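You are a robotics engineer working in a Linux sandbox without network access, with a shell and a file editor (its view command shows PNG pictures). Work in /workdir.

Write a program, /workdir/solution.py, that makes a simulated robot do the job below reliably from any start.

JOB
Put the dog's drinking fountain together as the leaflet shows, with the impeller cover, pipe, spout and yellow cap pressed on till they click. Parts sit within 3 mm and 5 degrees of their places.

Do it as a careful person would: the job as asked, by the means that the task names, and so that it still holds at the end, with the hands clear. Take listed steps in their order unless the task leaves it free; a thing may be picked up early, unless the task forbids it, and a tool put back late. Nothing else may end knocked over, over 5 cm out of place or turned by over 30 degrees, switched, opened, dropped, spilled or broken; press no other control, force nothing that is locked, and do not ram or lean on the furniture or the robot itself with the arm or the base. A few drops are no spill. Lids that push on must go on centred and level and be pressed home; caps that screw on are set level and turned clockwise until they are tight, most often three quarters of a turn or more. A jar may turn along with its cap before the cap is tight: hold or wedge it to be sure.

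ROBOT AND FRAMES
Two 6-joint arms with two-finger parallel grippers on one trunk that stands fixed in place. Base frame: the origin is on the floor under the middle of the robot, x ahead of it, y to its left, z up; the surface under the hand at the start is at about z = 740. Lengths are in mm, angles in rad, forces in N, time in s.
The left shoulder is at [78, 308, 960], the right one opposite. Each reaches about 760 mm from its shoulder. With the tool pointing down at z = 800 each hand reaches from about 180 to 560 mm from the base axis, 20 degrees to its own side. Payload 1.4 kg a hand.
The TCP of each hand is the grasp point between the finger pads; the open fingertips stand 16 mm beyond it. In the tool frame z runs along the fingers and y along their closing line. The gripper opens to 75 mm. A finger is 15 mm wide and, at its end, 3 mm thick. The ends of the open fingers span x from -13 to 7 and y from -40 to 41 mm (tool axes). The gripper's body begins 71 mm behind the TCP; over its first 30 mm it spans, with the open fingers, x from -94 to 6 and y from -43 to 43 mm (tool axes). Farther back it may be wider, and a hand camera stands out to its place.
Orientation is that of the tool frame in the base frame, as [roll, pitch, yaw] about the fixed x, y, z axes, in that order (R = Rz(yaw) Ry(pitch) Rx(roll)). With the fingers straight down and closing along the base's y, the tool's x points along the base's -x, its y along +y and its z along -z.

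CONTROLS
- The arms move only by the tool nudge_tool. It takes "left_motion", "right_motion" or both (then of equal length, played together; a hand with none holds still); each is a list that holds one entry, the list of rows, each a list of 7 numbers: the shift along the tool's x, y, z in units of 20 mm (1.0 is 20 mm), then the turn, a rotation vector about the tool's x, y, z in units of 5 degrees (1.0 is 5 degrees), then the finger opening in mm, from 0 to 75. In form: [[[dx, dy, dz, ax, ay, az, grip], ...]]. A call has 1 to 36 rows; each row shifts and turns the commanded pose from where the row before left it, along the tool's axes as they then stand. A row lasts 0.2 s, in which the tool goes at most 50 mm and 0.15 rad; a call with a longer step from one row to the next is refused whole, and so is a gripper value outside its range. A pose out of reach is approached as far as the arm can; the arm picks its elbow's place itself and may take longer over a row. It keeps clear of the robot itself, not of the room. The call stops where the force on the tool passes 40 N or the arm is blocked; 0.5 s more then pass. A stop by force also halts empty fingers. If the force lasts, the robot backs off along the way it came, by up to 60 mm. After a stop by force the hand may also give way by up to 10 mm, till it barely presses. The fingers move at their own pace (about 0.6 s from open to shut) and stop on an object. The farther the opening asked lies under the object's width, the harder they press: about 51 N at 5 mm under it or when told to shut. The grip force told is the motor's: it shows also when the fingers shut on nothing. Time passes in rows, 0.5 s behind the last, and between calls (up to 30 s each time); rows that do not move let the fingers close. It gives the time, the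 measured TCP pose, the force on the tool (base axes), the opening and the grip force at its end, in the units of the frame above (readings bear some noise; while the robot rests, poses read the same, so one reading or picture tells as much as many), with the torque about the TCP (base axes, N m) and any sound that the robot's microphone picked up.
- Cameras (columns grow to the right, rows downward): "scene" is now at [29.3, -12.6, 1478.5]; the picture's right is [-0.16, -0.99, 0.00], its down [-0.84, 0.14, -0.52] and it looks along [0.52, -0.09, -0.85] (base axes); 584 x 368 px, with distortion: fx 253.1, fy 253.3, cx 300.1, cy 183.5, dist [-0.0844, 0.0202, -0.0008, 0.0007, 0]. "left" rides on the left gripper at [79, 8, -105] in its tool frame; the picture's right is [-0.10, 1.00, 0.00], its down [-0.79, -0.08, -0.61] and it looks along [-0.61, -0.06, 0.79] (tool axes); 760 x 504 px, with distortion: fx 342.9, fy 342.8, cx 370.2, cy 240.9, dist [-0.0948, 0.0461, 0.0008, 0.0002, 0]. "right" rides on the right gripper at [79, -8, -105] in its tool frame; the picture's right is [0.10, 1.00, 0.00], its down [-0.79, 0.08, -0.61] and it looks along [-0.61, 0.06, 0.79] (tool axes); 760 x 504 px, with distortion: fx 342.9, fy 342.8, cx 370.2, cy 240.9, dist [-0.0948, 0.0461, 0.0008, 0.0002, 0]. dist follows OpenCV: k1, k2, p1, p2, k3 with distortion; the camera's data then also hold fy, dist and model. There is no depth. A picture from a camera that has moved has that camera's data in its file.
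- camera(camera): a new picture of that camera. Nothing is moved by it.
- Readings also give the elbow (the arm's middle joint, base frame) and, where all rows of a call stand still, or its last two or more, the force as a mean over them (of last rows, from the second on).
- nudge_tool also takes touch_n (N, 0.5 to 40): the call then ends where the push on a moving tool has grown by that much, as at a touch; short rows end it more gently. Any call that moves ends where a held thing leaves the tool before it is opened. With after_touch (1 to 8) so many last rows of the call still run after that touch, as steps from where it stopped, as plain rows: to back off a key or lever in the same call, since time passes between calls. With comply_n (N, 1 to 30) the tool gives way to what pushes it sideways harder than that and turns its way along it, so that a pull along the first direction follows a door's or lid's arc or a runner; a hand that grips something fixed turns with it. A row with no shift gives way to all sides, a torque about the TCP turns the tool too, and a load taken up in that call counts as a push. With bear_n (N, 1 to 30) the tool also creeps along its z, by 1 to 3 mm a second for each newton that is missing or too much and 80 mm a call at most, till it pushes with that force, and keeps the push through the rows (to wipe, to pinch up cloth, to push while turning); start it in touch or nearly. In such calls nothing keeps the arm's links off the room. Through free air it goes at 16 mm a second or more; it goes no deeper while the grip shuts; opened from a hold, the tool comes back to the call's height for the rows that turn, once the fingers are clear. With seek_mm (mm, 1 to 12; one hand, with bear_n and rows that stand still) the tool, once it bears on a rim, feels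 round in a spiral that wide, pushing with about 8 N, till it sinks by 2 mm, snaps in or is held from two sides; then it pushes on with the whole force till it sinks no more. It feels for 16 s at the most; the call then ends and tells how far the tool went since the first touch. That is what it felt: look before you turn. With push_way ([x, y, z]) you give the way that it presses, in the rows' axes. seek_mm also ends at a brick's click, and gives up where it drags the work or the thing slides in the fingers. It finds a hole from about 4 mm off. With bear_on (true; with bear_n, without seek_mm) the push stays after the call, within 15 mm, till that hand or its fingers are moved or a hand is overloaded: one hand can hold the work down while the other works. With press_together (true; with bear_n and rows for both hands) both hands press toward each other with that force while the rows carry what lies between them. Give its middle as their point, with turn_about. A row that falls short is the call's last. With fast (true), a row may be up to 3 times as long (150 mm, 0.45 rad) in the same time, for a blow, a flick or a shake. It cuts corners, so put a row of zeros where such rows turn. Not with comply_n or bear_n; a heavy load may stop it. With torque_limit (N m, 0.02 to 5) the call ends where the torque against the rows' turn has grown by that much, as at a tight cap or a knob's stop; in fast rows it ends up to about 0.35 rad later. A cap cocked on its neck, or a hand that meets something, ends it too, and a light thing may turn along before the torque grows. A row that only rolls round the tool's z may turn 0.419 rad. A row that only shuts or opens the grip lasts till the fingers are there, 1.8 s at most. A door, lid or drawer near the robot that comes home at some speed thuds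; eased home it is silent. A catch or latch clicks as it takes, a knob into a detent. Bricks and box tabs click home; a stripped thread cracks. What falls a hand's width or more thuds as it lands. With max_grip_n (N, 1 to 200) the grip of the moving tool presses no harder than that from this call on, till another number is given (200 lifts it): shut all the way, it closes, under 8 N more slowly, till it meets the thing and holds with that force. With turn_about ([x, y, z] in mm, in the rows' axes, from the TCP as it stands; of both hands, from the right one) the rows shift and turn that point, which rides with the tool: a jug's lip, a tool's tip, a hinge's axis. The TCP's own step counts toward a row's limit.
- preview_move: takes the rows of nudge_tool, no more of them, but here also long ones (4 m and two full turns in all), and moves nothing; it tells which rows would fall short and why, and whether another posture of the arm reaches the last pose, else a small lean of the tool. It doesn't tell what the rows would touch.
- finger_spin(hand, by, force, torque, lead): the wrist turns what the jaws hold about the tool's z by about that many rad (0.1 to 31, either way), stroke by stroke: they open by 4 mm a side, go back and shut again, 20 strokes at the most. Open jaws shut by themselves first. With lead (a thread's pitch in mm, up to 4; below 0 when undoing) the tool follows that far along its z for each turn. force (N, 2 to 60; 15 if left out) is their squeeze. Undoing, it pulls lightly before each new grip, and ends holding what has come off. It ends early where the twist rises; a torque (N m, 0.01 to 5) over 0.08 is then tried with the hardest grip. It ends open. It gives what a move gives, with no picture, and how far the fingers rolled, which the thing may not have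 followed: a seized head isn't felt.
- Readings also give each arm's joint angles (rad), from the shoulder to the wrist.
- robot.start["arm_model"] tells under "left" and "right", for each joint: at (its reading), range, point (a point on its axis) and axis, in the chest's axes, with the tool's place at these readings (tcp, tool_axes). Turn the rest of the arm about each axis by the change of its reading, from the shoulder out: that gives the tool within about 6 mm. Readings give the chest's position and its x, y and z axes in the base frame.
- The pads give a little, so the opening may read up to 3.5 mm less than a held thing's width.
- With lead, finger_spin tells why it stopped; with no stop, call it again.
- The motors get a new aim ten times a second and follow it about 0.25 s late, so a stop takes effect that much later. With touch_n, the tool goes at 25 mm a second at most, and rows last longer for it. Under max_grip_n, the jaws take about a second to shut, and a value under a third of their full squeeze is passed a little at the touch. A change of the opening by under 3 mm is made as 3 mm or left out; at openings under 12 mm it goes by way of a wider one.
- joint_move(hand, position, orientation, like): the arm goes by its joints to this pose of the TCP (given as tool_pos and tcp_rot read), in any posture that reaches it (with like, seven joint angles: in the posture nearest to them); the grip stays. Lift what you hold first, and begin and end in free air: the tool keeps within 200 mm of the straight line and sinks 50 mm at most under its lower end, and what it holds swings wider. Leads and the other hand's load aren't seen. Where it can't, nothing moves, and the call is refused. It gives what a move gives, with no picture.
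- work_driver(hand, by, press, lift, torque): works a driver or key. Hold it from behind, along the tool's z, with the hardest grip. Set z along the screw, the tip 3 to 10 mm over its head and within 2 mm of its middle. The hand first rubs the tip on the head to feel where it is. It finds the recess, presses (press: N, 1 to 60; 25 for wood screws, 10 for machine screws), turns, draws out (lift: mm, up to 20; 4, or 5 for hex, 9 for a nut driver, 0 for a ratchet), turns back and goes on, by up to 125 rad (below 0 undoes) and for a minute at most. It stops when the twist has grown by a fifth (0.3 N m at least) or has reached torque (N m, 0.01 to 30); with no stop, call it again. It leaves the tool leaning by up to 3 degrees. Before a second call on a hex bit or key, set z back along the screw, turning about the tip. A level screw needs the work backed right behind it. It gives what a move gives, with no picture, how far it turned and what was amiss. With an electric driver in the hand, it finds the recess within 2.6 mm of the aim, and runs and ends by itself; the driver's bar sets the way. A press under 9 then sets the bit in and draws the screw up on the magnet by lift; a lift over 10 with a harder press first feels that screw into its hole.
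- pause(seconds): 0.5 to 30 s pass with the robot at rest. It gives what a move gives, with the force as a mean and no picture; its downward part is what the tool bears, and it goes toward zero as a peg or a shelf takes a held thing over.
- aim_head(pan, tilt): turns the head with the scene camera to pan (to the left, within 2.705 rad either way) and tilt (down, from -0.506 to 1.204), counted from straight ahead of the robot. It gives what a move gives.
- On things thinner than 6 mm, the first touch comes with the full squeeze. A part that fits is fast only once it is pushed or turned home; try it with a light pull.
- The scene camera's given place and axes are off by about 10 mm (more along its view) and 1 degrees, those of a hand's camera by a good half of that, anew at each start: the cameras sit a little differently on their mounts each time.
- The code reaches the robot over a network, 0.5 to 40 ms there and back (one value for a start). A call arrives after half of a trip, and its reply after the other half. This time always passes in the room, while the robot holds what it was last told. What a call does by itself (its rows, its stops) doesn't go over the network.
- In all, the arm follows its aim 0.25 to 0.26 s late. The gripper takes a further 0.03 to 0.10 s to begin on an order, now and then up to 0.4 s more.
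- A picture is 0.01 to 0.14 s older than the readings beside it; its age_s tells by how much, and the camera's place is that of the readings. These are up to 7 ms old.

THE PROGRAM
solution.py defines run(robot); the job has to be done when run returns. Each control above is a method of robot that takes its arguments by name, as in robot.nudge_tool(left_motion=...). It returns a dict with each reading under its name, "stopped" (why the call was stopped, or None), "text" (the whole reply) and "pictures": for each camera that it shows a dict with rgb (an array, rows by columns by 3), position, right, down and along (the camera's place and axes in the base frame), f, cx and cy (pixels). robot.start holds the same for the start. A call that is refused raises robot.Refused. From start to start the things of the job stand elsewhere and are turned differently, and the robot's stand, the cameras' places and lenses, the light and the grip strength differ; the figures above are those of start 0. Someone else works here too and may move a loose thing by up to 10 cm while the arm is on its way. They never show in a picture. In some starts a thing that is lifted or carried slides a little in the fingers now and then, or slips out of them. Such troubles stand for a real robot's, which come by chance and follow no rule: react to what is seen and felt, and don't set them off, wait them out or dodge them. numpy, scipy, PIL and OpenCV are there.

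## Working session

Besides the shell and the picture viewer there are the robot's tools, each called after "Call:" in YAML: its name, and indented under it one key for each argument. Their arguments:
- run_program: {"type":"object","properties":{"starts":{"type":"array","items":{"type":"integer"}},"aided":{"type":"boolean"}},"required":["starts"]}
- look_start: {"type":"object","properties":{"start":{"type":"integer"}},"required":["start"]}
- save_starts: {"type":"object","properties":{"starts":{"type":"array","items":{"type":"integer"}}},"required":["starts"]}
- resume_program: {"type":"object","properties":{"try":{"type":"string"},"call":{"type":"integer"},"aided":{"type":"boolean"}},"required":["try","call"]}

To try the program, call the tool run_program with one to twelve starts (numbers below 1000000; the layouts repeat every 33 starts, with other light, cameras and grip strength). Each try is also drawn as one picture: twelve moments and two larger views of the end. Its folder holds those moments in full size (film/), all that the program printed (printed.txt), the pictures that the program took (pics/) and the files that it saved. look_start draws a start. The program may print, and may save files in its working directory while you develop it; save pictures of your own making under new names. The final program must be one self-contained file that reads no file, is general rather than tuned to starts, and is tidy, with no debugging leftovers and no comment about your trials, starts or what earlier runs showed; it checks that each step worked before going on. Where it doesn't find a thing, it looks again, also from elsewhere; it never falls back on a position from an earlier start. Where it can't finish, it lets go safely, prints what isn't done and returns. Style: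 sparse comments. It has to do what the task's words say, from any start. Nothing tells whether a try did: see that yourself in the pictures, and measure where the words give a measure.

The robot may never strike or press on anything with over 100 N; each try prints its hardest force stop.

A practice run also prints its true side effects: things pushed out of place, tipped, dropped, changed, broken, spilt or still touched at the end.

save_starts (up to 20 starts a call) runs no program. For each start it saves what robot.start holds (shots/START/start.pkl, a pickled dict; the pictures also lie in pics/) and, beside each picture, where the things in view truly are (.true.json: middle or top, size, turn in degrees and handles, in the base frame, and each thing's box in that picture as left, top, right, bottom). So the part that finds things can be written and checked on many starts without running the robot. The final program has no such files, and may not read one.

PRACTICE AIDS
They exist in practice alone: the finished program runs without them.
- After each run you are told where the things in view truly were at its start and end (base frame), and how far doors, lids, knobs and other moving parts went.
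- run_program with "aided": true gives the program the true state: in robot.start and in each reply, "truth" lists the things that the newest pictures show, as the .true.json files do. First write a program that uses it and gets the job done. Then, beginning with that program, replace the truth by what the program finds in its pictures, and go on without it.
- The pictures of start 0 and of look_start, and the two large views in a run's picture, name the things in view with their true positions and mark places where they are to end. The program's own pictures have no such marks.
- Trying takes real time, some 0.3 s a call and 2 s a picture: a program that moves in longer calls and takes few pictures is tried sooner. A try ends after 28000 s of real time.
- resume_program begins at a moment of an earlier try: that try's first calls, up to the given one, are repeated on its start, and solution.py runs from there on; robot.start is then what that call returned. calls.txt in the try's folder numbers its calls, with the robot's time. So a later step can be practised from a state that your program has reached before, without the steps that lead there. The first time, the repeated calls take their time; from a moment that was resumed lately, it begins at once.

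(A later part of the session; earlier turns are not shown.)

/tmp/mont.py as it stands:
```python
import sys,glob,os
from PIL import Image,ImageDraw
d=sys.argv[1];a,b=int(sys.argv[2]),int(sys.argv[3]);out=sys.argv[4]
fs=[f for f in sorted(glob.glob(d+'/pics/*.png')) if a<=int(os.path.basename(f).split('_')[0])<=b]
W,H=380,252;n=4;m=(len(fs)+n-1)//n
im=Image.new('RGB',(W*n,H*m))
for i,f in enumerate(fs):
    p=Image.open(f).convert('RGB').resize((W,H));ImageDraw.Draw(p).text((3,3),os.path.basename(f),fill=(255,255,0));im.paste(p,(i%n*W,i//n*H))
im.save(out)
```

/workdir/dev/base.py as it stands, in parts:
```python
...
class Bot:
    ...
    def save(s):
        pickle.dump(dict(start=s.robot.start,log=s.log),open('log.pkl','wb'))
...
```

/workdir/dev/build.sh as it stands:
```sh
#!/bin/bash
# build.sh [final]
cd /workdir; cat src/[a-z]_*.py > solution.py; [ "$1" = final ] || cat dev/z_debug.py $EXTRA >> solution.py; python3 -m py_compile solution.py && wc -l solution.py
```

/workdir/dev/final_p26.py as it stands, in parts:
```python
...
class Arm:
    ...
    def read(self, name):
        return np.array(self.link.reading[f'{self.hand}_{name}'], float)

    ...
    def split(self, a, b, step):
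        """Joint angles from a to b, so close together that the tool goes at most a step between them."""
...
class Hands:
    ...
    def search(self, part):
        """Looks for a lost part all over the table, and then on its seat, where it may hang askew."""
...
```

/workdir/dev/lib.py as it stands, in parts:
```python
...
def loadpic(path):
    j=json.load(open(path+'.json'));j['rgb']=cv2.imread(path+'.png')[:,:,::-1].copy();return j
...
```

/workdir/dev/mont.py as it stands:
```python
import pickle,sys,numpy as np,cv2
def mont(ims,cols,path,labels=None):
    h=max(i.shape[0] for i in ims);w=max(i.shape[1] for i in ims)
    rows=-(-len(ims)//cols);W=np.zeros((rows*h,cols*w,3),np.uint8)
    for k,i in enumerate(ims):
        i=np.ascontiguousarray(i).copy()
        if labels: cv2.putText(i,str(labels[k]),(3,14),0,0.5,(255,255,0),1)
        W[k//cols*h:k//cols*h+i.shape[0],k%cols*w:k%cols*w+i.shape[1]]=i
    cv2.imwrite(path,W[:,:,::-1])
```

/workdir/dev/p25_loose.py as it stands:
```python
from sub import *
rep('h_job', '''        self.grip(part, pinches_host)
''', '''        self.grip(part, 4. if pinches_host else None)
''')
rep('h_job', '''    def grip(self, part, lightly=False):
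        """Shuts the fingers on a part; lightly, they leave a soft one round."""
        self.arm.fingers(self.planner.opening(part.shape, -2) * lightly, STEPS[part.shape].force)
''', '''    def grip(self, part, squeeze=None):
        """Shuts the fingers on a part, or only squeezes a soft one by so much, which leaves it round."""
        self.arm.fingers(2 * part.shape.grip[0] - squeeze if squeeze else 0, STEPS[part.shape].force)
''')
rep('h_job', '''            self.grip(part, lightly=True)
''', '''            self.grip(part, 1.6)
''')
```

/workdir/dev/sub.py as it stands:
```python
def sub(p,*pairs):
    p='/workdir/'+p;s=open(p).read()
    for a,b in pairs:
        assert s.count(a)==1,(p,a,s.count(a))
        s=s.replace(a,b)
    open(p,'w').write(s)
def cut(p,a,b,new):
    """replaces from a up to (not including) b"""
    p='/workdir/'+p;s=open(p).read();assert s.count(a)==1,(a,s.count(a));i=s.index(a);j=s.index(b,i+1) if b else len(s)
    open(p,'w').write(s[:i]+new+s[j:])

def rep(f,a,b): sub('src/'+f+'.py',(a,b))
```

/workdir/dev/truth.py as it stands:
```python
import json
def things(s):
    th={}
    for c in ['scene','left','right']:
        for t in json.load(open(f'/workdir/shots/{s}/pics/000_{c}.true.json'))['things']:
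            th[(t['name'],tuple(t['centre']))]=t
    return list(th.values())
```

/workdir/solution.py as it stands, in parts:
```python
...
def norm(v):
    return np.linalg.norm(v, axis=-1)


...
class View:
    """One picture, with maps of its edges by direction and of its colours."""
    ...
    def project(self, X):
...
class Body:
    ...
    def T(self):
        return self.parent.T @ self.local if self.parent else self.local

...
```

```bash
cd /workdir && cmp solution.py dev/final_p26.py; cat > dev/t118.py <<'E'
import glob,re,sys
import numpy as np
np.set_printoptions(precision=1,suppress=True,linewidth=150)
for run in sys.argv[1:]:
  R=[]
  for d in sorted(glob.glob(f'runs/{run}_*')):
    S=[re.sub(r'\s+',' ',l).replace('[ ','[').replace(' ]',']') for l in open(d+'/log.txt').read().split('\n')]
    on=False;f=lambda k,x:np.array(re.search(k+r'\[(.*?)\]',x).group(1).split(),float)
    for i,l in enumerate(S):
        if l.startswith('== '): on=l.startswith('== foam')
        if on and l.startswith(' slid') and 'off[' in l:
            j=next(k for k in range(i,len(S)) if S[k].startswith(' release'))
            ok=any(x.startswith(' OK') for x in S[j:j+6]);o=f('off',l);rel=f('off',S[j-1]) if 'off[' in S[j-1] else o
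            R.append((np.hypot(*o[:2]),o[2],f('F',l)[2],float(re.search(r' w([\d.]+)',l).group(1)),any('push' in x for x in S[i:j]),np.hypot(*rel[:2]),rel[2],ok))
  R=np.array(R);print(run,len(R),'side pct',np.percentile(R[:,0],[50,75,90,100]),'gap pct',np.percentile(R[:,1],[10,50,90,100]),'w',R[:,3].mean().round(1),'pushed',R[:,4].sum())
  for name,m in (('gap<13.3',R[:,1]<13.3),('13.3-15.5',(R[:,1]>=13.3)&(R[:,4]==0)),('pushed',R[:,4]==1)):
    if m.any():print('  ',name,m.sum(),'bad',(1-R[m,7]).sum(),'Fz',R[m,2].mean().round(1),'side',R[m,0].mean().round(1),'rel side,gap',R[m,5:7].mean(0))
E
python dev/t118.py 059 060; grep -h -B3 -A1 "'stopped'" runs/060_start212/log.txt | sed 's/  */ /g' | cut -c1-130 | grep -B3 -A1 -i "force" | head -12
```

```text
059 61 side pct [1.6 2.2 2.7 5. ] gap pct [12.  14.9 16.7 18.2] w 54.3 pushed 20.0
   gap<13.3 13 bad 3.0 Fz 0.5 side 0.9 rel side,gap [ 1.8 12.7]
   13.3-15.5 28 bad 1.0 Fz 1.5 side 1.7 rel side,gap [ 1.9 15.6]
   pushed 20 bad 1.0 Fz 2.0 side 2.0 rel side,gap [ 3.4 11.7]
060 62 side pct [1.3 2.7 3.6 8. ] gap pct [ 9.6 13.  17.2 21.1] w 53.4 pushed 16.0
   gap<13.3 32 bad 3.0 Fz 0.7 side 1.0 rel side,gap [ 1.4 11.3]
   13.3-15.5 14 bad 2.0 Fz 1.1 side 1.9 rel side,gap [ 2.2 15.1]
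   pushed 16 bad 7.0 Fz 2.1 side 3.6 rel side,gap [ 3.8 13.6]
 look #176 t213 w43.0 ring [556.1 -76.8 818.3] t0.2 s0.71 seat[-0.9 0.7 34.6] | bas57 mot31 cov55 rin71 pip57 pla63 fil52
 look #178 t214 w43.0 ring [556.2 -78.1 809. ] t0.1 s0.71 seat[-0.7 -0.6 25.3] | bas57 cov62 rin71 pip57 pla63
 look #180 t215 w43.0 ring [557.4 -77.1 806.7] t0.3 s0.72 seat[ 0.6 0.4 23.1] | bas58 mot33 cov64 rin72 pip54 pla59
 #182 {'stopped': 'stopped in row 3 (right hand): the force on the tool passed its limit at 56 N (the readings are from after the 
 TROUBLE stopped in row 3 (right hand): the force on the tool passed its limit at 56 N (the readings are from after the stop); the
```

```bash
cd /workdir/dev && python p25_loose.py && cd .. && mkdir -p dev/src_p27 && cp src/*.py dev/src_p27/ && bash dev/build.sh final && cp solution.py dev/final_p27.py && diff dev/final_p24.py solution.py; awk 'length>120' solution.py | wc -l; grep -n "open(\|truth\|pickle\|DEV\|lightly" solution.py
```

```text
2040 solution.py
1444,1445c1444,1447
<         shape = part.shape
<         grasps = [(max(lean, -1.5 * lean), hand, self.grasp(shape, lean)) for hand in HANDS for lean in self.LEANS]
---
>         shape, leans = part.shape, self.LEANS
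>         if tilt(part.T) > 20 * DEG:
>             leans = np.r_[leans, np.array([53, 56, 59]) * DEG]
>         grasps = [(max(lean, -1.5 * lean), hand, self.grasp(shape, lean)) for hand in HANDS for lean in leans]
1708c1710
<         self.grip(part, pinches_host)
---
>         self.grip(part, 4. if pinches_host else None)
1724,1726c1726,1728
<     def grip(self, part, lightly=False):
<         """Shuts the fingers on a part; lightly, they leave a soft one round."""
<         self.arm.fingers(self.planner.opening(part.shape, -2) * lightly, STEPS[part.shape].force)
---
>     def grip(self, part, squeeze=None):
>         """Shuts the fingers on a part, or only squeezes a soft one by so much, which leaves it round."""
>         self.arm.fingers(2 * part.shape.grip[0] - squeeze if squeeze else 0, STEPS[part.shape].force)
1881c1883
<             self.grip(part, lightly=True)
---
>             self.grip(part, 1.6)
0
1865:                self.arm.fingers(0, 5)  # lightly held, it can swing in line with the pipe
```

Call:
run_program:
  starts: [1049,1050,1051,1052,1053,1054,1055,1056,1057,1058,1059,1060]
  aided: false

```text
start 1049: the program ran to its end; ended at 382 s after 379 calls; force stops 0; side effects: none; picture: runs/061_start1049/film.png
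truly, at the start (base frame, mm): fountain basin middle [468.0, -157.0, 786.0], turned -174.0 degrees; pump motor middle [353.0, 12.0, 760.0], turned 146.0 degrees; pump impeller middle [326.0, 74.0, 763.0], turned -169.0 degrees; foam ring middle [346.0, -324.0, 761.0], turned 40.0 degrees; filter plate middle [542.0, 250.0, 761.0], turned -41.0 degrees; carbon filter middle [311.0, 250.0, 758.0], turned -90.0 degrees; carbon filter middle [356.0, 184.0, 758.0], turned 49.0 degrees; drinking dish middle [497.0, -527.0, 762.0], turned -62.0 degrees; impeller cover middle [491.0, 36.0, 764.0], turned 73.0 degrees; riser pipe middle [545.0, 61.0, 788.0], turned -86.0 degrees; dome spout middle [319.0, -425.0, 761.0], turned 89.0 degrees; spout cap middle [565.0, -359.0, 757.0], turned -119.0 degrees; drying board middle [452.0, -426.0, 744.0], turned -93.0 degrees; drying board middle [439.0, 165.0, 744.0], turned -86.0 degrees; leaflet middle [728.0, -147.0, 873.0], turned -92.0 degrees
truly, at the end (base frame, mm): fountain basin middle [468.0, -157.0, 786.0], turned -174.0 degrees; filter plate middle [468.0, -157.0, 818.0], turned -85.0 degrees; carbon filter middle [463.0, -105.0, 819.0], turned 33.0 degrees; drinking dish middle [468.0, -157.0, 839.0], turned -17.0 degrees; riser pipe middle [468.0, -157.0, 830.0], turned -100.0 degrees; dome spout middle [468.0, -157.0, 870.0], turned 132.0 degrees; spout cap middle [468.0, -157.0, 884.0], turned -33.0 degrees; drying board middle [452.0, -426.0, 744.0], turned -93.0 degrees; drying board middle [439.0, 165.0, 744.0], turned -86.0 degrees

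start 1050: the program ran to its end; ended at 687 s after 640 calls; force stops 0; side effects: none; picture: runs/061_start1050/film.png
truly, at the start (base frame, mm): fountain basin middle [375.0, -40.0, 786.0], turned -57.0 degrees; pump motor middle [267.0, 192.0, 760.0], turned -46.0 degrees; pump impeller middle [381.0, 148.0, 763.0], turned -86.0 degrees; foam ring middle [274.0, -264.0, 761.0], turned -103.0 degrees; filter plate middle [502.0, 345.0, 761.0], turned 16.0 degrees; carbon filter middle [274.0, 349.0, 758.0], turned 136.0 degrees; carbon filter middle [287.0, 283.0, 758.0], turned -2.0 degrees; drinking dish middle [363.0, -436.0, 762.0], turned -175.0 degrees; impeller cover middle [441.0, 152.0, 764.0], turned -86.0 degrees; riser pipe middle [505.0, 157.0, 788.0], turned -86.0 degrees; dome spout middle [528.0, -329.0, 760.0], turned 68.0 degrees; spout cap middle [370.0, -254.0, 757.0], turned -30.0 degrees; drying board middle [397.0, 259.0, 744.0], turned -86.0 degrees; drying board middle [391.0, -338.0, 744.0], turned -89.0 degrees; leaflet middle [670.0, -58.0, 873.0], turned -86.0 degrees
truly, at the end (base frame, mm): fountain basin middle [375.0, -40.0, 786.0], turned -57.0 degrees; filter plate middle [376.0, -40.0, 818.0], turned -26.0 degrees; carbon filter middle [330.0, -16.0, 819.0], turned 72.0 degrees; carbon filter middle [423.0, -64.0, 819.0], turned 6.0 degrees; drinking dish middle [376.0, -40.0, 839.0], turned -118.0 degrees; riser pipe middle [376.0, -40.0, 830.0], turned -118.0 degrees; dome spout middle [376.0, -40.0, 870.0], turned 79.0 degrees; spout cap middle [376.0, -40.0, 884.0], turned -2.0 degrees; drying board middle [391.0, -338.0, 744.0], turned -89.0 degrees; drying board middle [397.0, 259.0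, 744.0], turned -86.0 degrees

start 1051: the program ran to its end; ended at 403 s after 382 calls; force stops 0; side effects: none; picture: runs/061_start1051/film.png
truly, at the start (base frame, mm): fountain basin middle [451.0, -71.0, 786.0], turned -96.0 degrees; pump motor middle [305.0, 150.0, 763.0], turned -93.0 degrees; pump impeller middle [362.0, 96.0, 763.0], turned -91.0 degrees; foam ring middle [333.0, -238.0, 759.0], turned -162.0 degrees; filter plate middle [514.0, 262.0, 761.0], turned -77.0 degrees; carbon filter middle [269.0, 311.0, 758.0], turned 23.0 degrees; carbon filter middle [360.0, 219.0, 758.0], turned -138.0 degrees; drinking dish middle [501.0, -473.0, 760.0], turned -48.0 degrees; impeller cover middle [436.0, 73.0, 764.0], turned -178.0 degrees; riser pipe middle [487.0, 94.0, 788.0], turned -91.0 degrees; dome spout middle [296.0, -388.0, 763.0], turned 163.0 degrees; spout cap middle [469.0, -300.0, 757.0], turned -140.0 degrees; drying board middle [402.0, -376.0, 744.0], turned -84.0 degrees; drying board middle [389.0, 205.0, 744.0], turned -91.0 degrees; leaflet middle [684.0, -92.0, 873.0], turned -93.0 degrees
truly, at the end (base frame, mm): fountain basin middle [451.0, -71.0, 786.0], turned -96.0 degrees; filter plate middle [451.0, -71.0, 818.0], turned -115.0 degrees; carbon filter middle [429.0, -118.0, 819.0], turned -60.0 degrees; carbon filter middle [472.0, -25.0, 819.0], turned -152.0 degrees; drinking dish middle [451.0, -72.0, 839.0], turned 8.0 degrees; dome spout middle [451.0, -71.0, 870.0], turned -157.0 degrees; spout cap middle [451.0, -71.0, 884.0], turned -51.0 degrees; drying board middle [402.0, -376.0, 744.0], turned -84.0 degrees; drying board middle [389.0, 205.0, 744.0], turned -91.0 degrees

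start 1052: the program ran to its end; ended at 444 s after 424 calls; force stops 0; side effects: none; picture: runs/061_start1052/film.png
truly, at the start (base frame, mm): fountain basin middle [383.0, -25.0, 786.0], turned -83.0 degrees; pump motor middle [291.0, 183.0, 763.0], turned 165.0 degrees; pump impeller middle [320.0, 125.0, 763.0], turned 61.0 degrees; foam ring middle [288.0, -259.0, 760.0], turned -116.0 degrees; filter plate middle [485.0, 378.0, 761.0], turned -129.0 degrees; carbon filter middle [259.0, 383.0, 756.0], turned -51.0 degrees; carbon filter middle [298.0, 250.0, 758.0], turned -86.0 degrees; drinking dish middle [511.0, -418.0, 760.0], turned 121.0 degrees; impeller cover middle [432.0, 193.0, 764.0], turned 175.0 degrees; riser pipe middle [505.0, 153.0, 788.0], turned -86.0 degrees; dome spout middle [508.0, -207.0, 763.0], turned -61.0 degrees; spout cap middle [419.0, -227.0, 757.0], turned -131.0 degrees; drying board middle [398.0, 256.0, 744.0], turned -86.0 degrees; drying board middle [417.0, -324.0, 744.0], turned -91.0 degrees; leaflet middle [693.0, -44.0, 873.0], turned -98.0 degrees
truly, at the end (base frame, mm): fountain basin middle [383.0, -25.0, 786.0], turned -83.0 degrees; filter plate middle [383.0, -25.0, 818.0], turned -170.0 degrees; carbon filter middle [332.0, -34.0, 819.0], turned -68.0 degrees; carbon filter middle [435.0, -16.0, 819.0], turned -70.0 degrees; drinking dish middle [383.0, -25.0, 839.0], turned -166.0 degrees; riser pipe middle [382.0, -25.0, 830.0], turned -102.0 degrees; dome spout middle [382.0, -25.0, 870.0], turned -99.0 degrees; spout cap middle [382.0, -25.0, 884.0], turned -127.0 degrees; drying board middle [417.0, -324.0, 744.0], turned -91.0 degrees; drying board middle [398.0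, 256.0, 744.0], turned -86.0 degrees

start 1053: the program ran to its end; ended at 436 s after 429 calls; force stops 0; side effects: none; picture: runs/061_start1053/film.png
truly, at the start (base frame, mm): fountain basin middle [449.0, -93.0, 786.0], turned 176.0 degrees; pump motor middle [388.0, 104.0, 763.0], turned -89.0 degrees; pump impeller middle [458.0, 101.0, 763.0], turned -89.0 degrees; foam ring middle [406.0, -252.0, 761.0], turned -3.0 degrees; filter plate middle [547.0, 293.0, 761.0], turned 24.0 degrees; carbon filter middle [364.0, 336.0, 758.0], turned -25.0 degrees; carbon filter middle [381.0, 162.0, 758.0], turned 10.0 degrees; drinking dish middle [501.0, -481.0, 762.0], turned -1.0 degrees; impeller cover middle [518.0, 102.0, 764.0], turned -89.0 degrees; riser pipe middle [583.0, 103.0, 788.0], turned -89.0 degrees; dome spout middle [570.0, -257.0, 763.0], turned 133.0 degrees; spout cap middle [549.0, -345.0, 757.0], turned 87.0 degrees; drying board middle [505.0, -376.0, 744.0], turned -87.0 degrees; drying board middle [480.0, 211.0, 744.0], turned -89.0 degrees
truly, at the end (base frame, mm): fountain basin middle [449.0, -93.0, 786.0], turned 176.0 degrees; filter plate middle [449.0, -93.0, 818.0], turned -16.0 degrees; carbon filter middle [400.0, -78.0, 819.0], turned -59.0 degrees; carbon filter middle [499.0, -107.0, 819.0], turned -34.0 degrees; drinking dish middle [449.0, -92.0, 839.0], turned 40.0 degrees; riser pipe middle [449.0, -93.0, 830.0], turned -122.0 degrees; dome spout middle [449.0, -93.0, 870.0], turned 147.0 degrees; spout cap middle [449.0, -93.0, 884.0], turned 131.0 degrees; drying board middle [505.0, -376.0, 744.0], turned -87.0 degrees; drying board middle [480.0, 211.0, 744.0], turned -89.0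 degrees

start 1054: the program ran to its end; ended at 424 s after 413 calls; force stops 0; side effects: none; picture: runs/061_start1054/film.png
truly, at the start (base frame, mm): fountain basin middle [468.0, -38.0, 786.0], turned 92.0 degrees; pump motor middle [465.0, 202.0, 763.0], turned -169.0 degrees; pump impeller middle [418.0, 186.0, 763.0], turned -78.0 degrees; foam ring middle [421.0, -222.0, 761.0], turned -175.0 degrees; filter plate middle [487.0, 353.0, 761.0], turned -163.0 degrees; carbon filter middle [330.0, 323.0, 758.0], turned 30.0 degrees; carbon filter middle [339.0, 225.0, 758.0], turned -96.0 degrees; drinking dish middle [491.0, -443.0, 760.0], turned 73.0 degrees; impeller cover middle [505.0, 130.0, 760.0], turned -172.0 degrees; riser pipe middle [555.0, 173.0, 788.0], turned -84.0 degrees; dome spout middle [301.0, -214.0, 761.0], turned -177.0 degrees; spout cap middle [331.0, -306.0, 757.0], turned 163.0 degrees; drying board middle [444.0, 272.0, 744.0], turned -84.0 degrees; drying board middle [434.0, -329.0, 744.0], turned -90.0 degrees; leaflet middle [716.0, 6.0, 873.0], turned -96.0 degrees
truly, at the end (base frame, mm): fountain basin middle [468.0, -39.0, 786.0], turned 92.0 degrees; filter plate middle [468.0, -39.0, 818.0], turned 161.0 degrees; carbon filter middle [517.0, -57.0, 819.0], turned -28.0 degrees; carbon filter middle [419.0, -22.0, 819.0], turned -107.0 degrees; drinking dish middle [468.0, -39.0, 839.0], turned 145.0 degrees; riser pipe middle [468.0, -39.0, 830.0], turned -96.0 degrees; dome spout middle [468.0, -39.0, 870.0], turned -21.0 degrees; spout cap middle [468.0, -39.0, 884.0], turned -161.0 degrees; drying board middle [434.0, -329.0, 744.0], turned -90.0 degrees; drying board middle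 [444.0, 272.0, 744.0], turned -84.0 degrees

start 1055: the program ran to its end; ended at 423 s after 397 calls; force stops 0; side effects: none; picture: runs/061_start1055/film.png
truly, at the start (base frame, mm): fountain basin middle [457.0, -110.0, 786.0], turned -172.0 degrees; pump motor middle [448.0, 87.0, 763.0], turned 3.0 degrees; pump impeller middle [430.0, 241.0, 763.0], turned -175.0 degrees; foam ring middle [381.0, -362.0, 760.0], turned 37.0 degrees; filter plate middle [593.0, 275.0, 761.0], turned -165.0 degrees; carbon filter middle [421.0, 173.0, 758.0], turned 37.0 degrees; carbon filter middle [538.0, 66.0, 758.0], turned 17.0 degrees; drinking dish middle [612.0, -458.0, 760.0], turned -26.0 degrees; impeller cover middle [392.0, 80.0, 764.0], turned 112.0 degrees; riser pipe middle [589.0, 72.0, 788.0], turned -88.0 degrees; dome spout middle [604.0, -276.0, 763.0], turned -89.0 degrees; drying board middle [511.0, -383.0, 744.0], turned -89.0 degrees; drying board middle [485.0, 178.0, 744.0], turned -88.0 degrees
truly, at the end (base frame, mm): fountain basin middle [457.0, -110.0, 786.0], turned -172.0 degrees; filter plate middle [457.0, -110.0, 818.0], turned 139.0 degrees; carbon filter middle [497.0, -144.0, 819.0], turned 24.0 degrees; carbon filter middle [419.0, -76.0, 819.0], turned -16.0 degrees; drinking dish middle [458.0, -111.0, 839.0], turned 9.0 degrees; riser pipe middle [457.0, -110.0, 830.0], turned -113.0 degrees; dome spout middle [457.0, -110.0, 870.0], turned -59.0 degrees; spout cap middle [457.0, -110.0, 884.0], turned -10.0 degrees; drying board middle [511.0, -383.0, 744.0], turned -89.0 degrees; drying board middle [485.0, 178.0, 744.0], turned -88.0 degrees

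start 1056: the program ran to its end; ended at 419 s after 398 calls; force stops 0; side effects: none; picture: runs/061_start1056/film.png
truly, at the start (base frame, mm): fountain basin middle [507.0, -131.0, 786.0], turned 164.0 degrees; pump motor middle [379.0, 74.0, 763.0], turned 5.0 degrees; pump impeller middle [376.0, 177.0, 763.0], turned 167.0 degrees; foam ring middle [433.0, -373.0, 761.0], turned -26.0 degrees; filter plate middle [579.0, 255.0, 761.0], turned -89.0 degrees; carbon filter middle [365.0, 269.0, 755.0], turned -129.0 degrees; carbon filter middle [440.0, 157.0, 758.0], turned -91.0 degrees; drinking dish middle [525.0, -552.0, 762.0], turned -17.0 degrees; impeller cover middle [530.0, 45.0, 764.0], turned -91.0 degrees; riser pipe middle [595.0, 44.0, 788.0], turned -91.0 degrees; dome spout middle [587.0, -329.0, 763.0], turned -91.0 degrees; drying board middle [491.0, -433.0, 744.0], turned -91.0 degrees; drying board middle [497.0, 156.0, 744.0], turned -91.0 degrees
truly, at the end (base frame, mm): fountain basin middle [507.0, -131.0, 786.0], turned 164.0 degrees; carbon filter middle [468.0, -165.0, 819.0], turned -174.0 degrees; drinking dish middle [508.0, -132.0, 839.0], turned 28.0 degrees; dome spout middle [508.0, -132.0, 870.0], turned -80.0 degrees; spout cap middle [508.0, -132.0, 884.0], turned -154.0 degrees; drying board middle [491.0, -433.0, 744.0], turned -91.0 degrees; drying board middle [497.0, 156.0, 744.0], turned -91.0 degrees

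start 1057: the program ran to its end; ended at 433 s after 430 calls; force stops 1, the hardest at 40 N; side effects: none; picture: runs/061_start1057/film.png
truly, at the start (base frame, mm): fountain basin middle [516.0, -87.0, 786.0], turned 70.0 degrees; pump motor middle [361.0, 129.0, 763.0], turned -172.0 degrees; pump impeller middle [410.0, 109.0, 763.0], turned -91.0 degrees; foam ring middle [401.0, -284.0, 761.0], turned 149.0 degrees; filter plate middle [551.0, 298.0, 761.0], turned -67.0 degrees; carbon filter middle [378.0, 301.0, 758.0], turned -92.0 degrees; carbon filter middle [375.0, 211.0, 758.0], turned -92.0 degrees; drinking dish middle [577.0, -459.0, 760.0], turned -96.0 degrees; impeller cover middle [521.0, 98.0, 764.0], turned -178.0 degrees; riser pipe middle [571.0, 95.0, 788.0], turned -92.0 degrees; dome spout middle [612.0, -291.0, 761.0], turned 68.0 degrees; spout cap middle [365.0, -383.0, 757.0], turned -60.0 degrees; drying board middle [475.0, 208.0, 744.0], turned -92.0 degrees; drying board middle [480.0, -375.0, 744.0], turned -89.0 degrees
truly, at the end (base frame, mm): fountain basin middle [516.0, -87.0, 786.0], turned 70.0 degrees; filter plate middle [517.0, -87.0, 818.0], turned -109.0 degrees; carbon filter middle [534.0, -39.0, 819.0], turned -121.0 degrees; drinking dish middle [517.0, -87.0, 839.0], turned -41.0 degrees; riser pipe middle [517.0, -87.0, 830.0], turned -101.0 degrees; dome spout middle [517.0, -87.0, 870.0], turned 88.0 degrees; spout cap middle [517.0, -87.0, 884.0], turned -8.0 degrees; drying board middle [480.0, -375.0, 744.0], turned -89.0 degrees; drying board middle [475.0, 208.0, 744.0], turned -92.0 degrees

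start 1058: the program ran to its end; ended at 398 s after 394 calls; force stops 0; side effects: none; picture: runs/061_start1058/film.png
truly, at the start (base frame, mm): fountain basin middle [405.0, -82.0, 786.0], turned 23.0 degrees; pump motor middle [329.0, 115.0, 763.0], turned 140.0 degrees; pump impeller middle [460.0, 105.0, 763.0], turned 9.0 degrees; foam ring middle [337.0, -290.0, 759.0], turned 82.0 degrees; filter plate middle [539.0, 301.0, 761.0], turned -25.0 degrees; carbon filter middle [356.0, 301.0, 758.0], turned -5.0 degrees; carbon filter middle [373.0, 190.0, 758.0], turned -123.0 degrees; drinking dish middle [509.0, -502.0, 762.0], turned 31.0 degrees; impeller cover middle [549.0, 139.0, 764.0], turned 66.0 degrees; riser pipe middle [539.0, 90.0, 788.0], turned -90.0 degrees; dome spout middle [493.0, -304.0, 763.0], turned 114.0 degrees; spout cap middle [347.0, -405.0, 757.0], turned -114.0 degrees; drying board middle [469.0, -408.0, 744.0], turned -92.0 degrees; drying board middle [439.0, 200.0, 744.0], turned -90.0 degrees; leaflet middle [735.0, -71.0, 873.0], turned -90.0 degrees
truly, at the end (base frame, mm): fountain basin middle [405.0, -83.0, 786.0], turned 23.0 degrees; filter plate middle [405.0, -83.0, 818.0], turned -83.0 degrees; carbon filter middle [398.0, -31.0, 819.0], turned -79.0 degrees; drinking dish middle [405.0, -82.0, 839.0], turned 92.0 degrees; riser pipe middle [405.0, -82.0, 830.0], turned -114.0 degrees; dome spout middle [405.0, -82.0, 870.0], turned 156.0 degrees; spout cap middle [405.0, -82.0, 884.0], turned -67.0 degrees; drying board middle [469.0, -408.0, 744.0], turned -92.0 degrees; drying board middle [439.0, 200.0, 744.0], turned -90.0 degrees

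start 1059: the program ran to its end; ended at 499 s after 459 calls; force stops 0; side effects: none; picture: runs/061_start1059/film.png
truly, at the start (base frame, mm): fountain basin middle [479.0, -80.0, 786.0], turned 102.0 degrees; pump motor middle [376.0, 112.0, 760.0], turned 144.0 degrees; pump impeller middle [489.0, 115.0, 763.0], turned -84.0 degrees; foam ring middle [366.0, -430.0, 761.0], turned -83.0 degrees; filter plate middle [571.0, 312.0, 761.0], turned 32.0 degrees; carbon filter middle [364.0, 338.0, 758.0], turned 142.0 degrees; carbon filter middle [390.0, 245.0, 758.0], turned -48.0 degrees; drinking dish middle [572.0, -474.0, 761.0], turned 46.0 degrees; impeller cover middle [532.0, 134.0, 764.0], turned -166.0 degrees; riser pipe middle [613.0, 129.0, 788.0], turned -84.0 degrees; spout cap middle [461.0, -303.0, 757.0], turned -122.0 degrees; drying board middle [502.0, 227.0, 744.0], turned -84.0 degrees
truly, at the end (base frame, mm): fountain basin middle [479.0, -80.0, 786.0], turned 102.0 degrees; filter plate middle [478.0, -79.0, 818.0], turned -2.0 degrees; carbon filter middle [531.0, -81.0, 819.0], turned 68.0 degrees; carbon filter middle [427.0, -77.0, 819.0], turned -80.0 degrees; drinking dish middle [479.0, -80.0, 839.0], turned 94.0 degrees; riser pipe middle [479.0, -80.0, 830.0], turned -110.0 degrees; dome spout middle [479.0, -80.0, 870.0], turned 12.0 degrees; spout cap middle [479.0, -80.0, 884.0], turned -87.0 degrees; drying board middle [474.0, -402.0, 744.0], turned -86.0 degrees; drying board middle [502.0, 227.0, 744.0], turned -84.0 degrees

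start 1060: the program ran to its end; ended at 454 s after 427 calls; force stops 0; side effects: none; picture: runs/061_start1060/film.png
truly, at the start (base frame, mm): fountain basin middle [486.0, 32.0, 786.0], turned -176.0 degrees; pump motor middle [323.0, 217.0, 763.0], turned 109.0 degrees; pump impeller middle [404.0, 224.0, 763.0], turned 63.0 degrees; foam ring middle [339.0, -200.0, 761.0], turned 141.0 degrees; filter plate middle [528.0, 409.0, 761.0], turned -151.0 degrees; carbon filter middle [344.0, 439.0, 758.0], turned 79.0 degrees; carbon filter middle [312.0, 346.0, 755.0], turned -177.0 degrees; drinking dish middle [393.0, -406.0, 762.0], turned 172.0 degrees; impeller cover middle [500.0, 230.0, 764.0], turned -141.0 degrees; riser pipe middle [544.0, 202.0, 788.0], turned -92.0 degrees; dome spout middle [533.0, -229.0, 763.0], turned -96.0 degrees; spout cap middle [511.0, -137.0, 748.0], turned -77.0 degrees; drying board middle [447.0, 314.0, 744.0], turned -92.0 degrees; drying board middle [428.0, -324.0, 744.0], turned -96.0 degrees
truly, at the end (base frame, mm): fountain basin middle [486.0, 32.0, 786.0], turned -176.0 degrees; drinking dish middle [487.0, 33.0, 839.0], turned -131.0 degrees; dome spout middle [486.0, 33.0, 870.0], turned -66.0 degrees; spout cap middle [486.0, 33.0, 884.0], turned -68.0 degrees; drying board middle [428.0, -324.0, 744.0], turned -96.0 degrees; drying board middle [447.0, 314.0, 744.0], turned -92.0 degrees
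```

```bash
cd /workdir && cmp solution.py dev/final_p27.py && cmp solution.py runs/061_start1060/solution.py && echo same; for d in runs/061_start*; do echo -n "$(wc -c < $d/printed.txt) "; done; echo; grep -n "joint_move" runs/061_start1057/calls.txt runs/061_start1050/calls.txt | cut -d/ -f2-; cat > dev/t119.py <<'E'
from lib import *
from PIL import Image,ImageDraw
C={1049:(468,-157),1050:(375,-40),1051:(451,-71),1052:(383,-25),1053:(449,-93),1054:(468,-39),1055:(457,-110),1056:(507,-131),1057:(516,-87),1058:(405,-83),1059:(479,-80),1060:(486,32)}
im=Image.new('RGB',(6*250,4*250))
for k,(s,c) in enumerate(C.items()):
    best={'blue':(0,None),'green':(0,None)}
    for f in sorted(glob.glob(f'runs/061_start{s}/pics/*.png')):
        if 'scene' in f: continue
        p=loadpic(f[:-4]);v=View(p);d=norm(v.T[:3,3]-[*c,800])
        if d>330: continue
        hsv=cv2.cvtColor(p['rgb'],cv2.COLOR_RGB2HSV);a=np.arange(72)*np.pi/36
        for name,r,z,test in (('blue',23,796,lambda h:(h[:,0]>105)&(h[:,0]<125)&(h[:,1]>150)),('green',62,828,lambda h:(h[:,0]>35)&(h[:,0]<75)&(h[:,1]>70))):
            X=np.c_[c[0]+r*np.cos(a),c[1]+r*np.sin(a),np.full(72,z)];u=v.project(X)
            if (u.min(0)<0).any() or (u.max(0)>[758,502]).any(): continue
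            sc=test(hsv[u[:,1].astype(int),u[:,0].astype(int)]).mean()
            if sc>.14 and name=='green' and sc>=.9*best[name][0] or name=='blue' and sc>.3: best[name]=(max(sc,best[name][0]),f,u)
    for j,name in enumerate(best):
        if best[name][1] is None: continue
        _,f,u=best[name];m=u.mean(0);h=np.ptp(u,axis=0).max()*(1.3 if name=='blue' else .8)
        t=Image.open(f).convert('RGB').crop((*(m-h).astype(int),*(m+h).astype(int))).resize((250,250)).rotate(180);ImageDraw.Draw(t).text((3,3),f'{s} {os.path.basename(f)}',fill=(255,255,0))
        im.paste(t,(k%6*250,(k//6*2+j)*250))
im.save('/tmp/hidden.png')
E
OMP_NUM_THREADS=1 python dev/t119.py
```

```text
same
0 0 0 0 0 0 0 0 0 0 0 0 
061_start1057/calls.txt:2:2 2.0 s joint_move
061_start1057/calls.txt:11:11 10.5 s joint_move
061_start1057/calls.txt:17:17 16.7 s joint_move
061_start1057/calls.txt:192:192 215.6 s joint_move
061_start1057/calls.txt:347:347 360.9 s joint_move
061_start1057/calls.txt:366:366 377.8 s joint_move
061_start1050/calls.txt:2:2 2.0 s joint_move
061_start1050/calls.txt:16:16 16.1 s joint_move
061_start1050/calls.txt:199:199 235.7 s joint_move
061_start1050/calls.txt:201:201 241.0 s joint_move
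061_start1050/calls.txt:208:208 251.0 s joint_move
061_start1050/calls.txt:213:213 257.4 s joint_move
061_start1050/calls.txt:321:321 384.6 s joint_move
061_start1050/calls.txt:340:340 399.6 s joint_move
```

View /tmp/hidden.png

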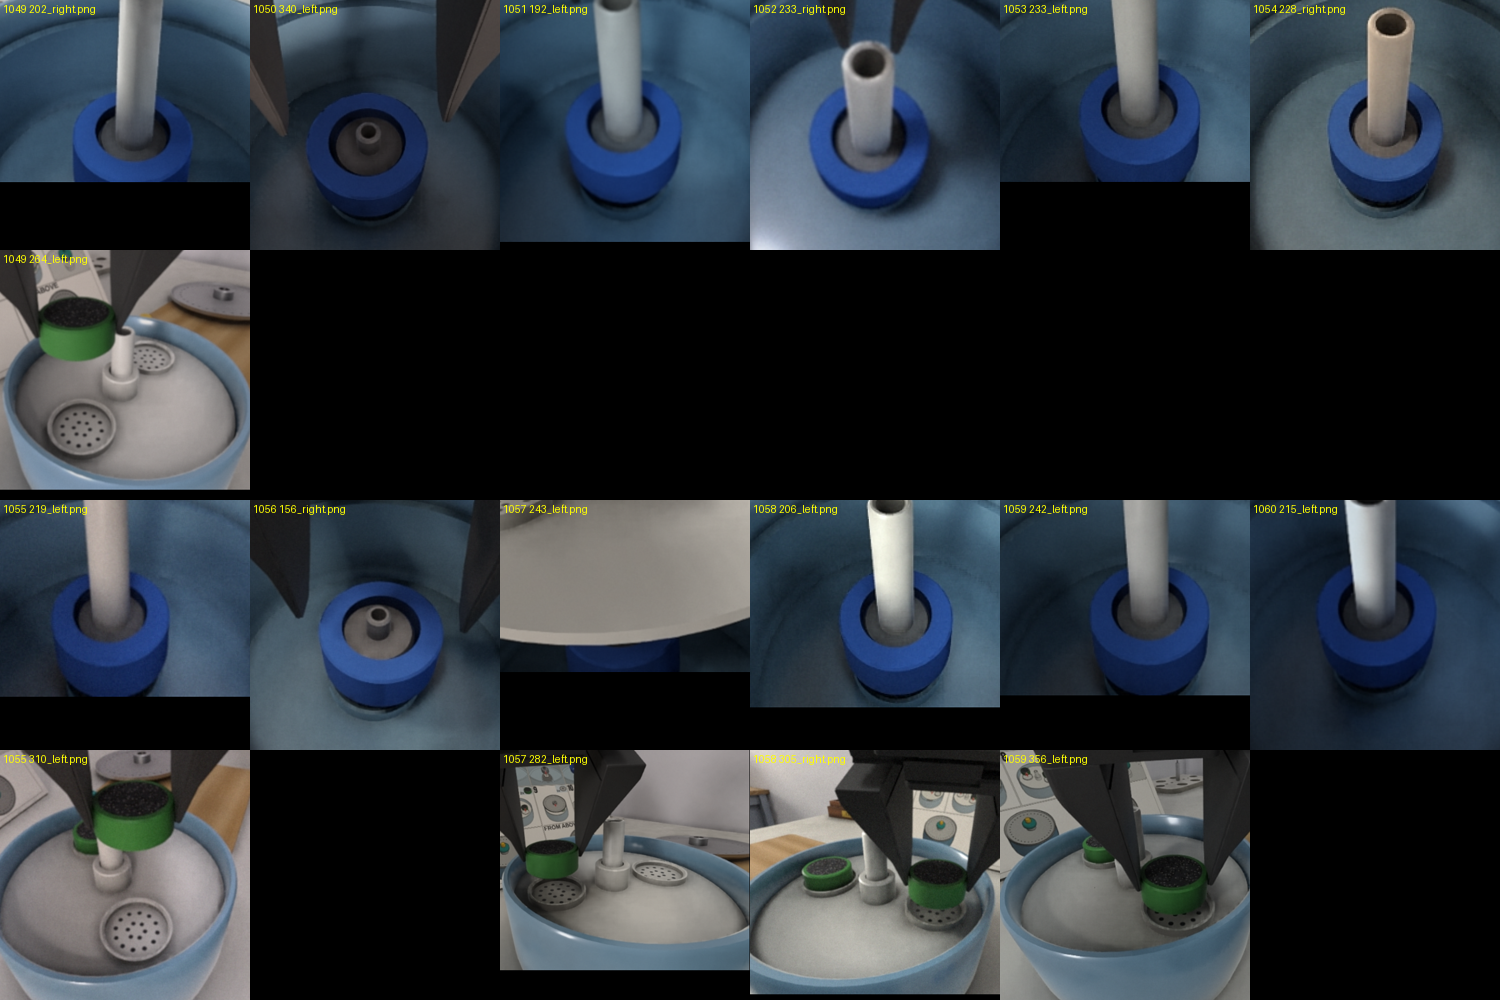

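View /workdir/runs/061_start1050/film.png

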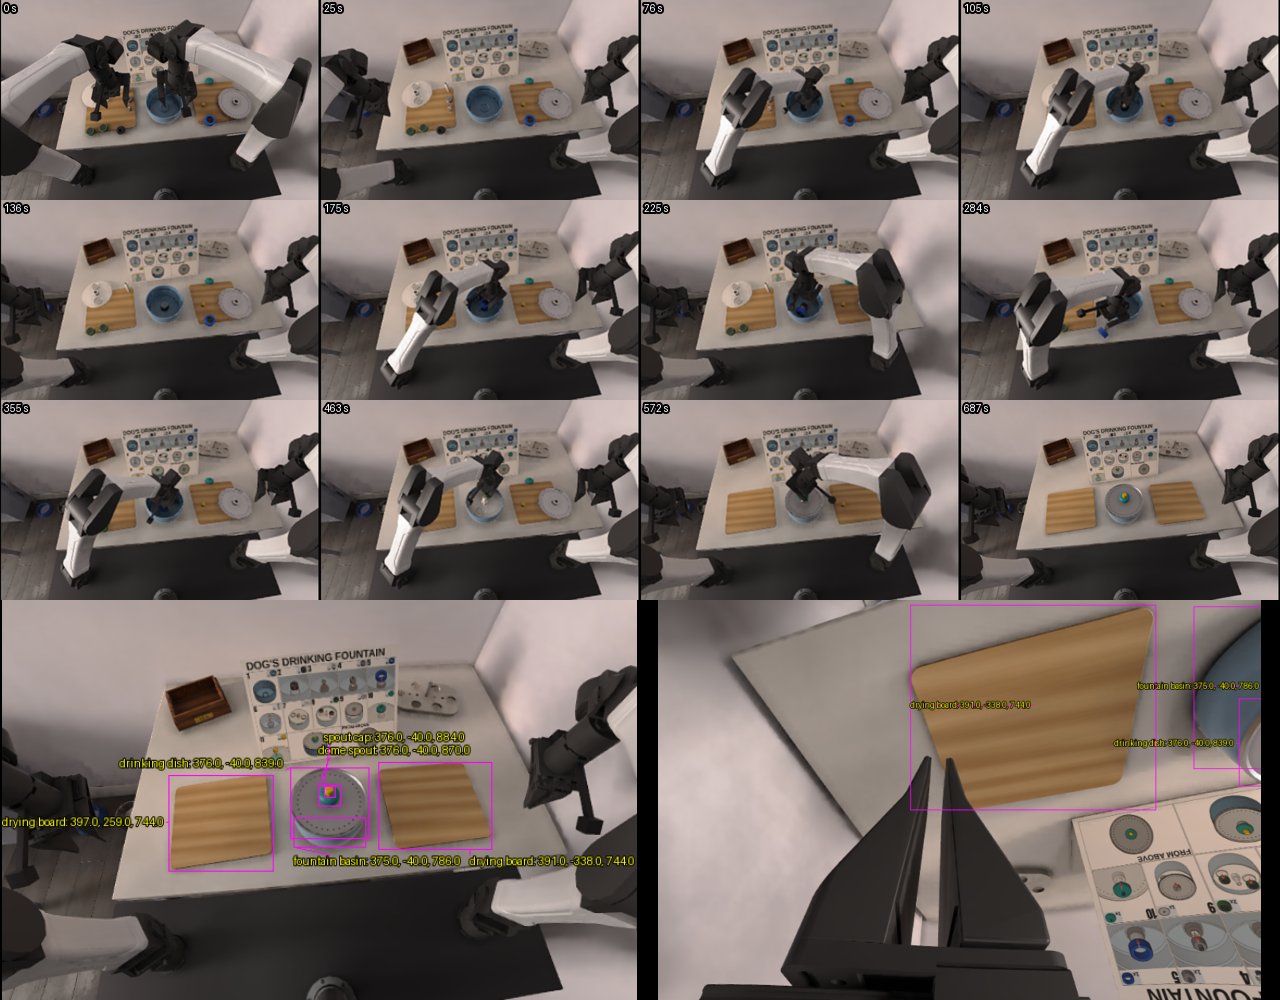

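```bash
cd /workdir && cat > dev/t120.py <<'E'
from lib import *
from PIL import Image,ImageDraw
C={1049:(468,-157),1056:(507,-131),1057:(516,-87),1058:(405,-83),1060:(486,32)}
T=[]
def tile(f,s):
    t=Image.open(f).convert('RGB').crop((130,0,630,400)).resize((300,240)).rotate(180);ImageDraw.Draw(t).text((3,3),f'{s} {os.path.basename(f)}',fill=(255,255,0));return t
for s,c in C.items():
    last=None
    for f in sorted(glob.glob(f'runs/061_start{s}/pics/*.png')):
        if 'scene' in f: continue
        p=loadpic(f[:-4]);v=View(p)
        if norm(v.T[:3,3]-[*c,820])>260: continue
        h=cv2.cvtColor(p['rgb'],cv2.COLOR_RGB2HSV);g=((h[...,0]>35)&(h[...,0]<75)&(h[...,1]>90)&(h[...,2]>40))[:330,130:630]
        if g.sum()>900 and int(os.path.basename(f)[:3])>240 and (last is None or int(os.path.basename(f)[:3])-int(os.path.basename(last)[:3])<22): last=f
    T.append(tile(last,s))
def near(s,ns):
    fs=sorted(glob.glob(f'runs/061_start{s}/pics/*.png'))
    for n in ns: T.append(tile(min(fs,key=lambda f:abs(int(os.path.basename(f)[:3])-n)),s))
near(1050,[180,190,197,204,222,235,250,300,330,345]);near(1057,[185,191,197,345,352])
im=Image.new('RGB',(1500,240*((len(T)+4)//5)))
for i,t in enumerate(T): im.paste(t,(i%5*300,i//5*240))
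im.save('/tmp/hidden2.png')
E
OMP_NUM_THREADS=1 python dev/t120.py; for r in 180,194 338,368; do sed -n ${r}p runs/061_start1057/calls.txt | awk '{printf "%s:%s:%s ", $1,$2,substr($4,1,3)}'; echo; done
```

```text
180:204.1:cam 181:205.1:nud 182:205.1:cam 183:206.5:nud 184:208.1:nud 185:209.4:nud 186:211.1:nud 187:211.1:cam 188:212.0:nud 189:213.3:nud 190:213.3:cam 191:214.9:nud 192:215.6:joi 193:218.7:nud 194:219.7:pau 
338:351.2:cam 339:354.6:nud 340:354.6:cam 341:356.0:nud 342:356.1:cam 343:357.6:nud 344:358.7:nud 345:358.7:cam 346:360.1:nud 347:360.9:joi 348:363.2:nud 349:364.2:pau 350:364.2:cam 351:365.3:nud 352:365.3:cam 353:366.2:nud 354:366.3:cam 355:367.4:nud 356:367.4:cam 357:368.6:nud 358:370.1:nud 359:371.6:nud 360:372.9:nud 361:372.9:cam 362:374.3:nud 363:375.6:nud 364:375.6:cam 365:377.1:nud 366:377.8:joi 367:379.7:nud 368:380.8:pau 
```

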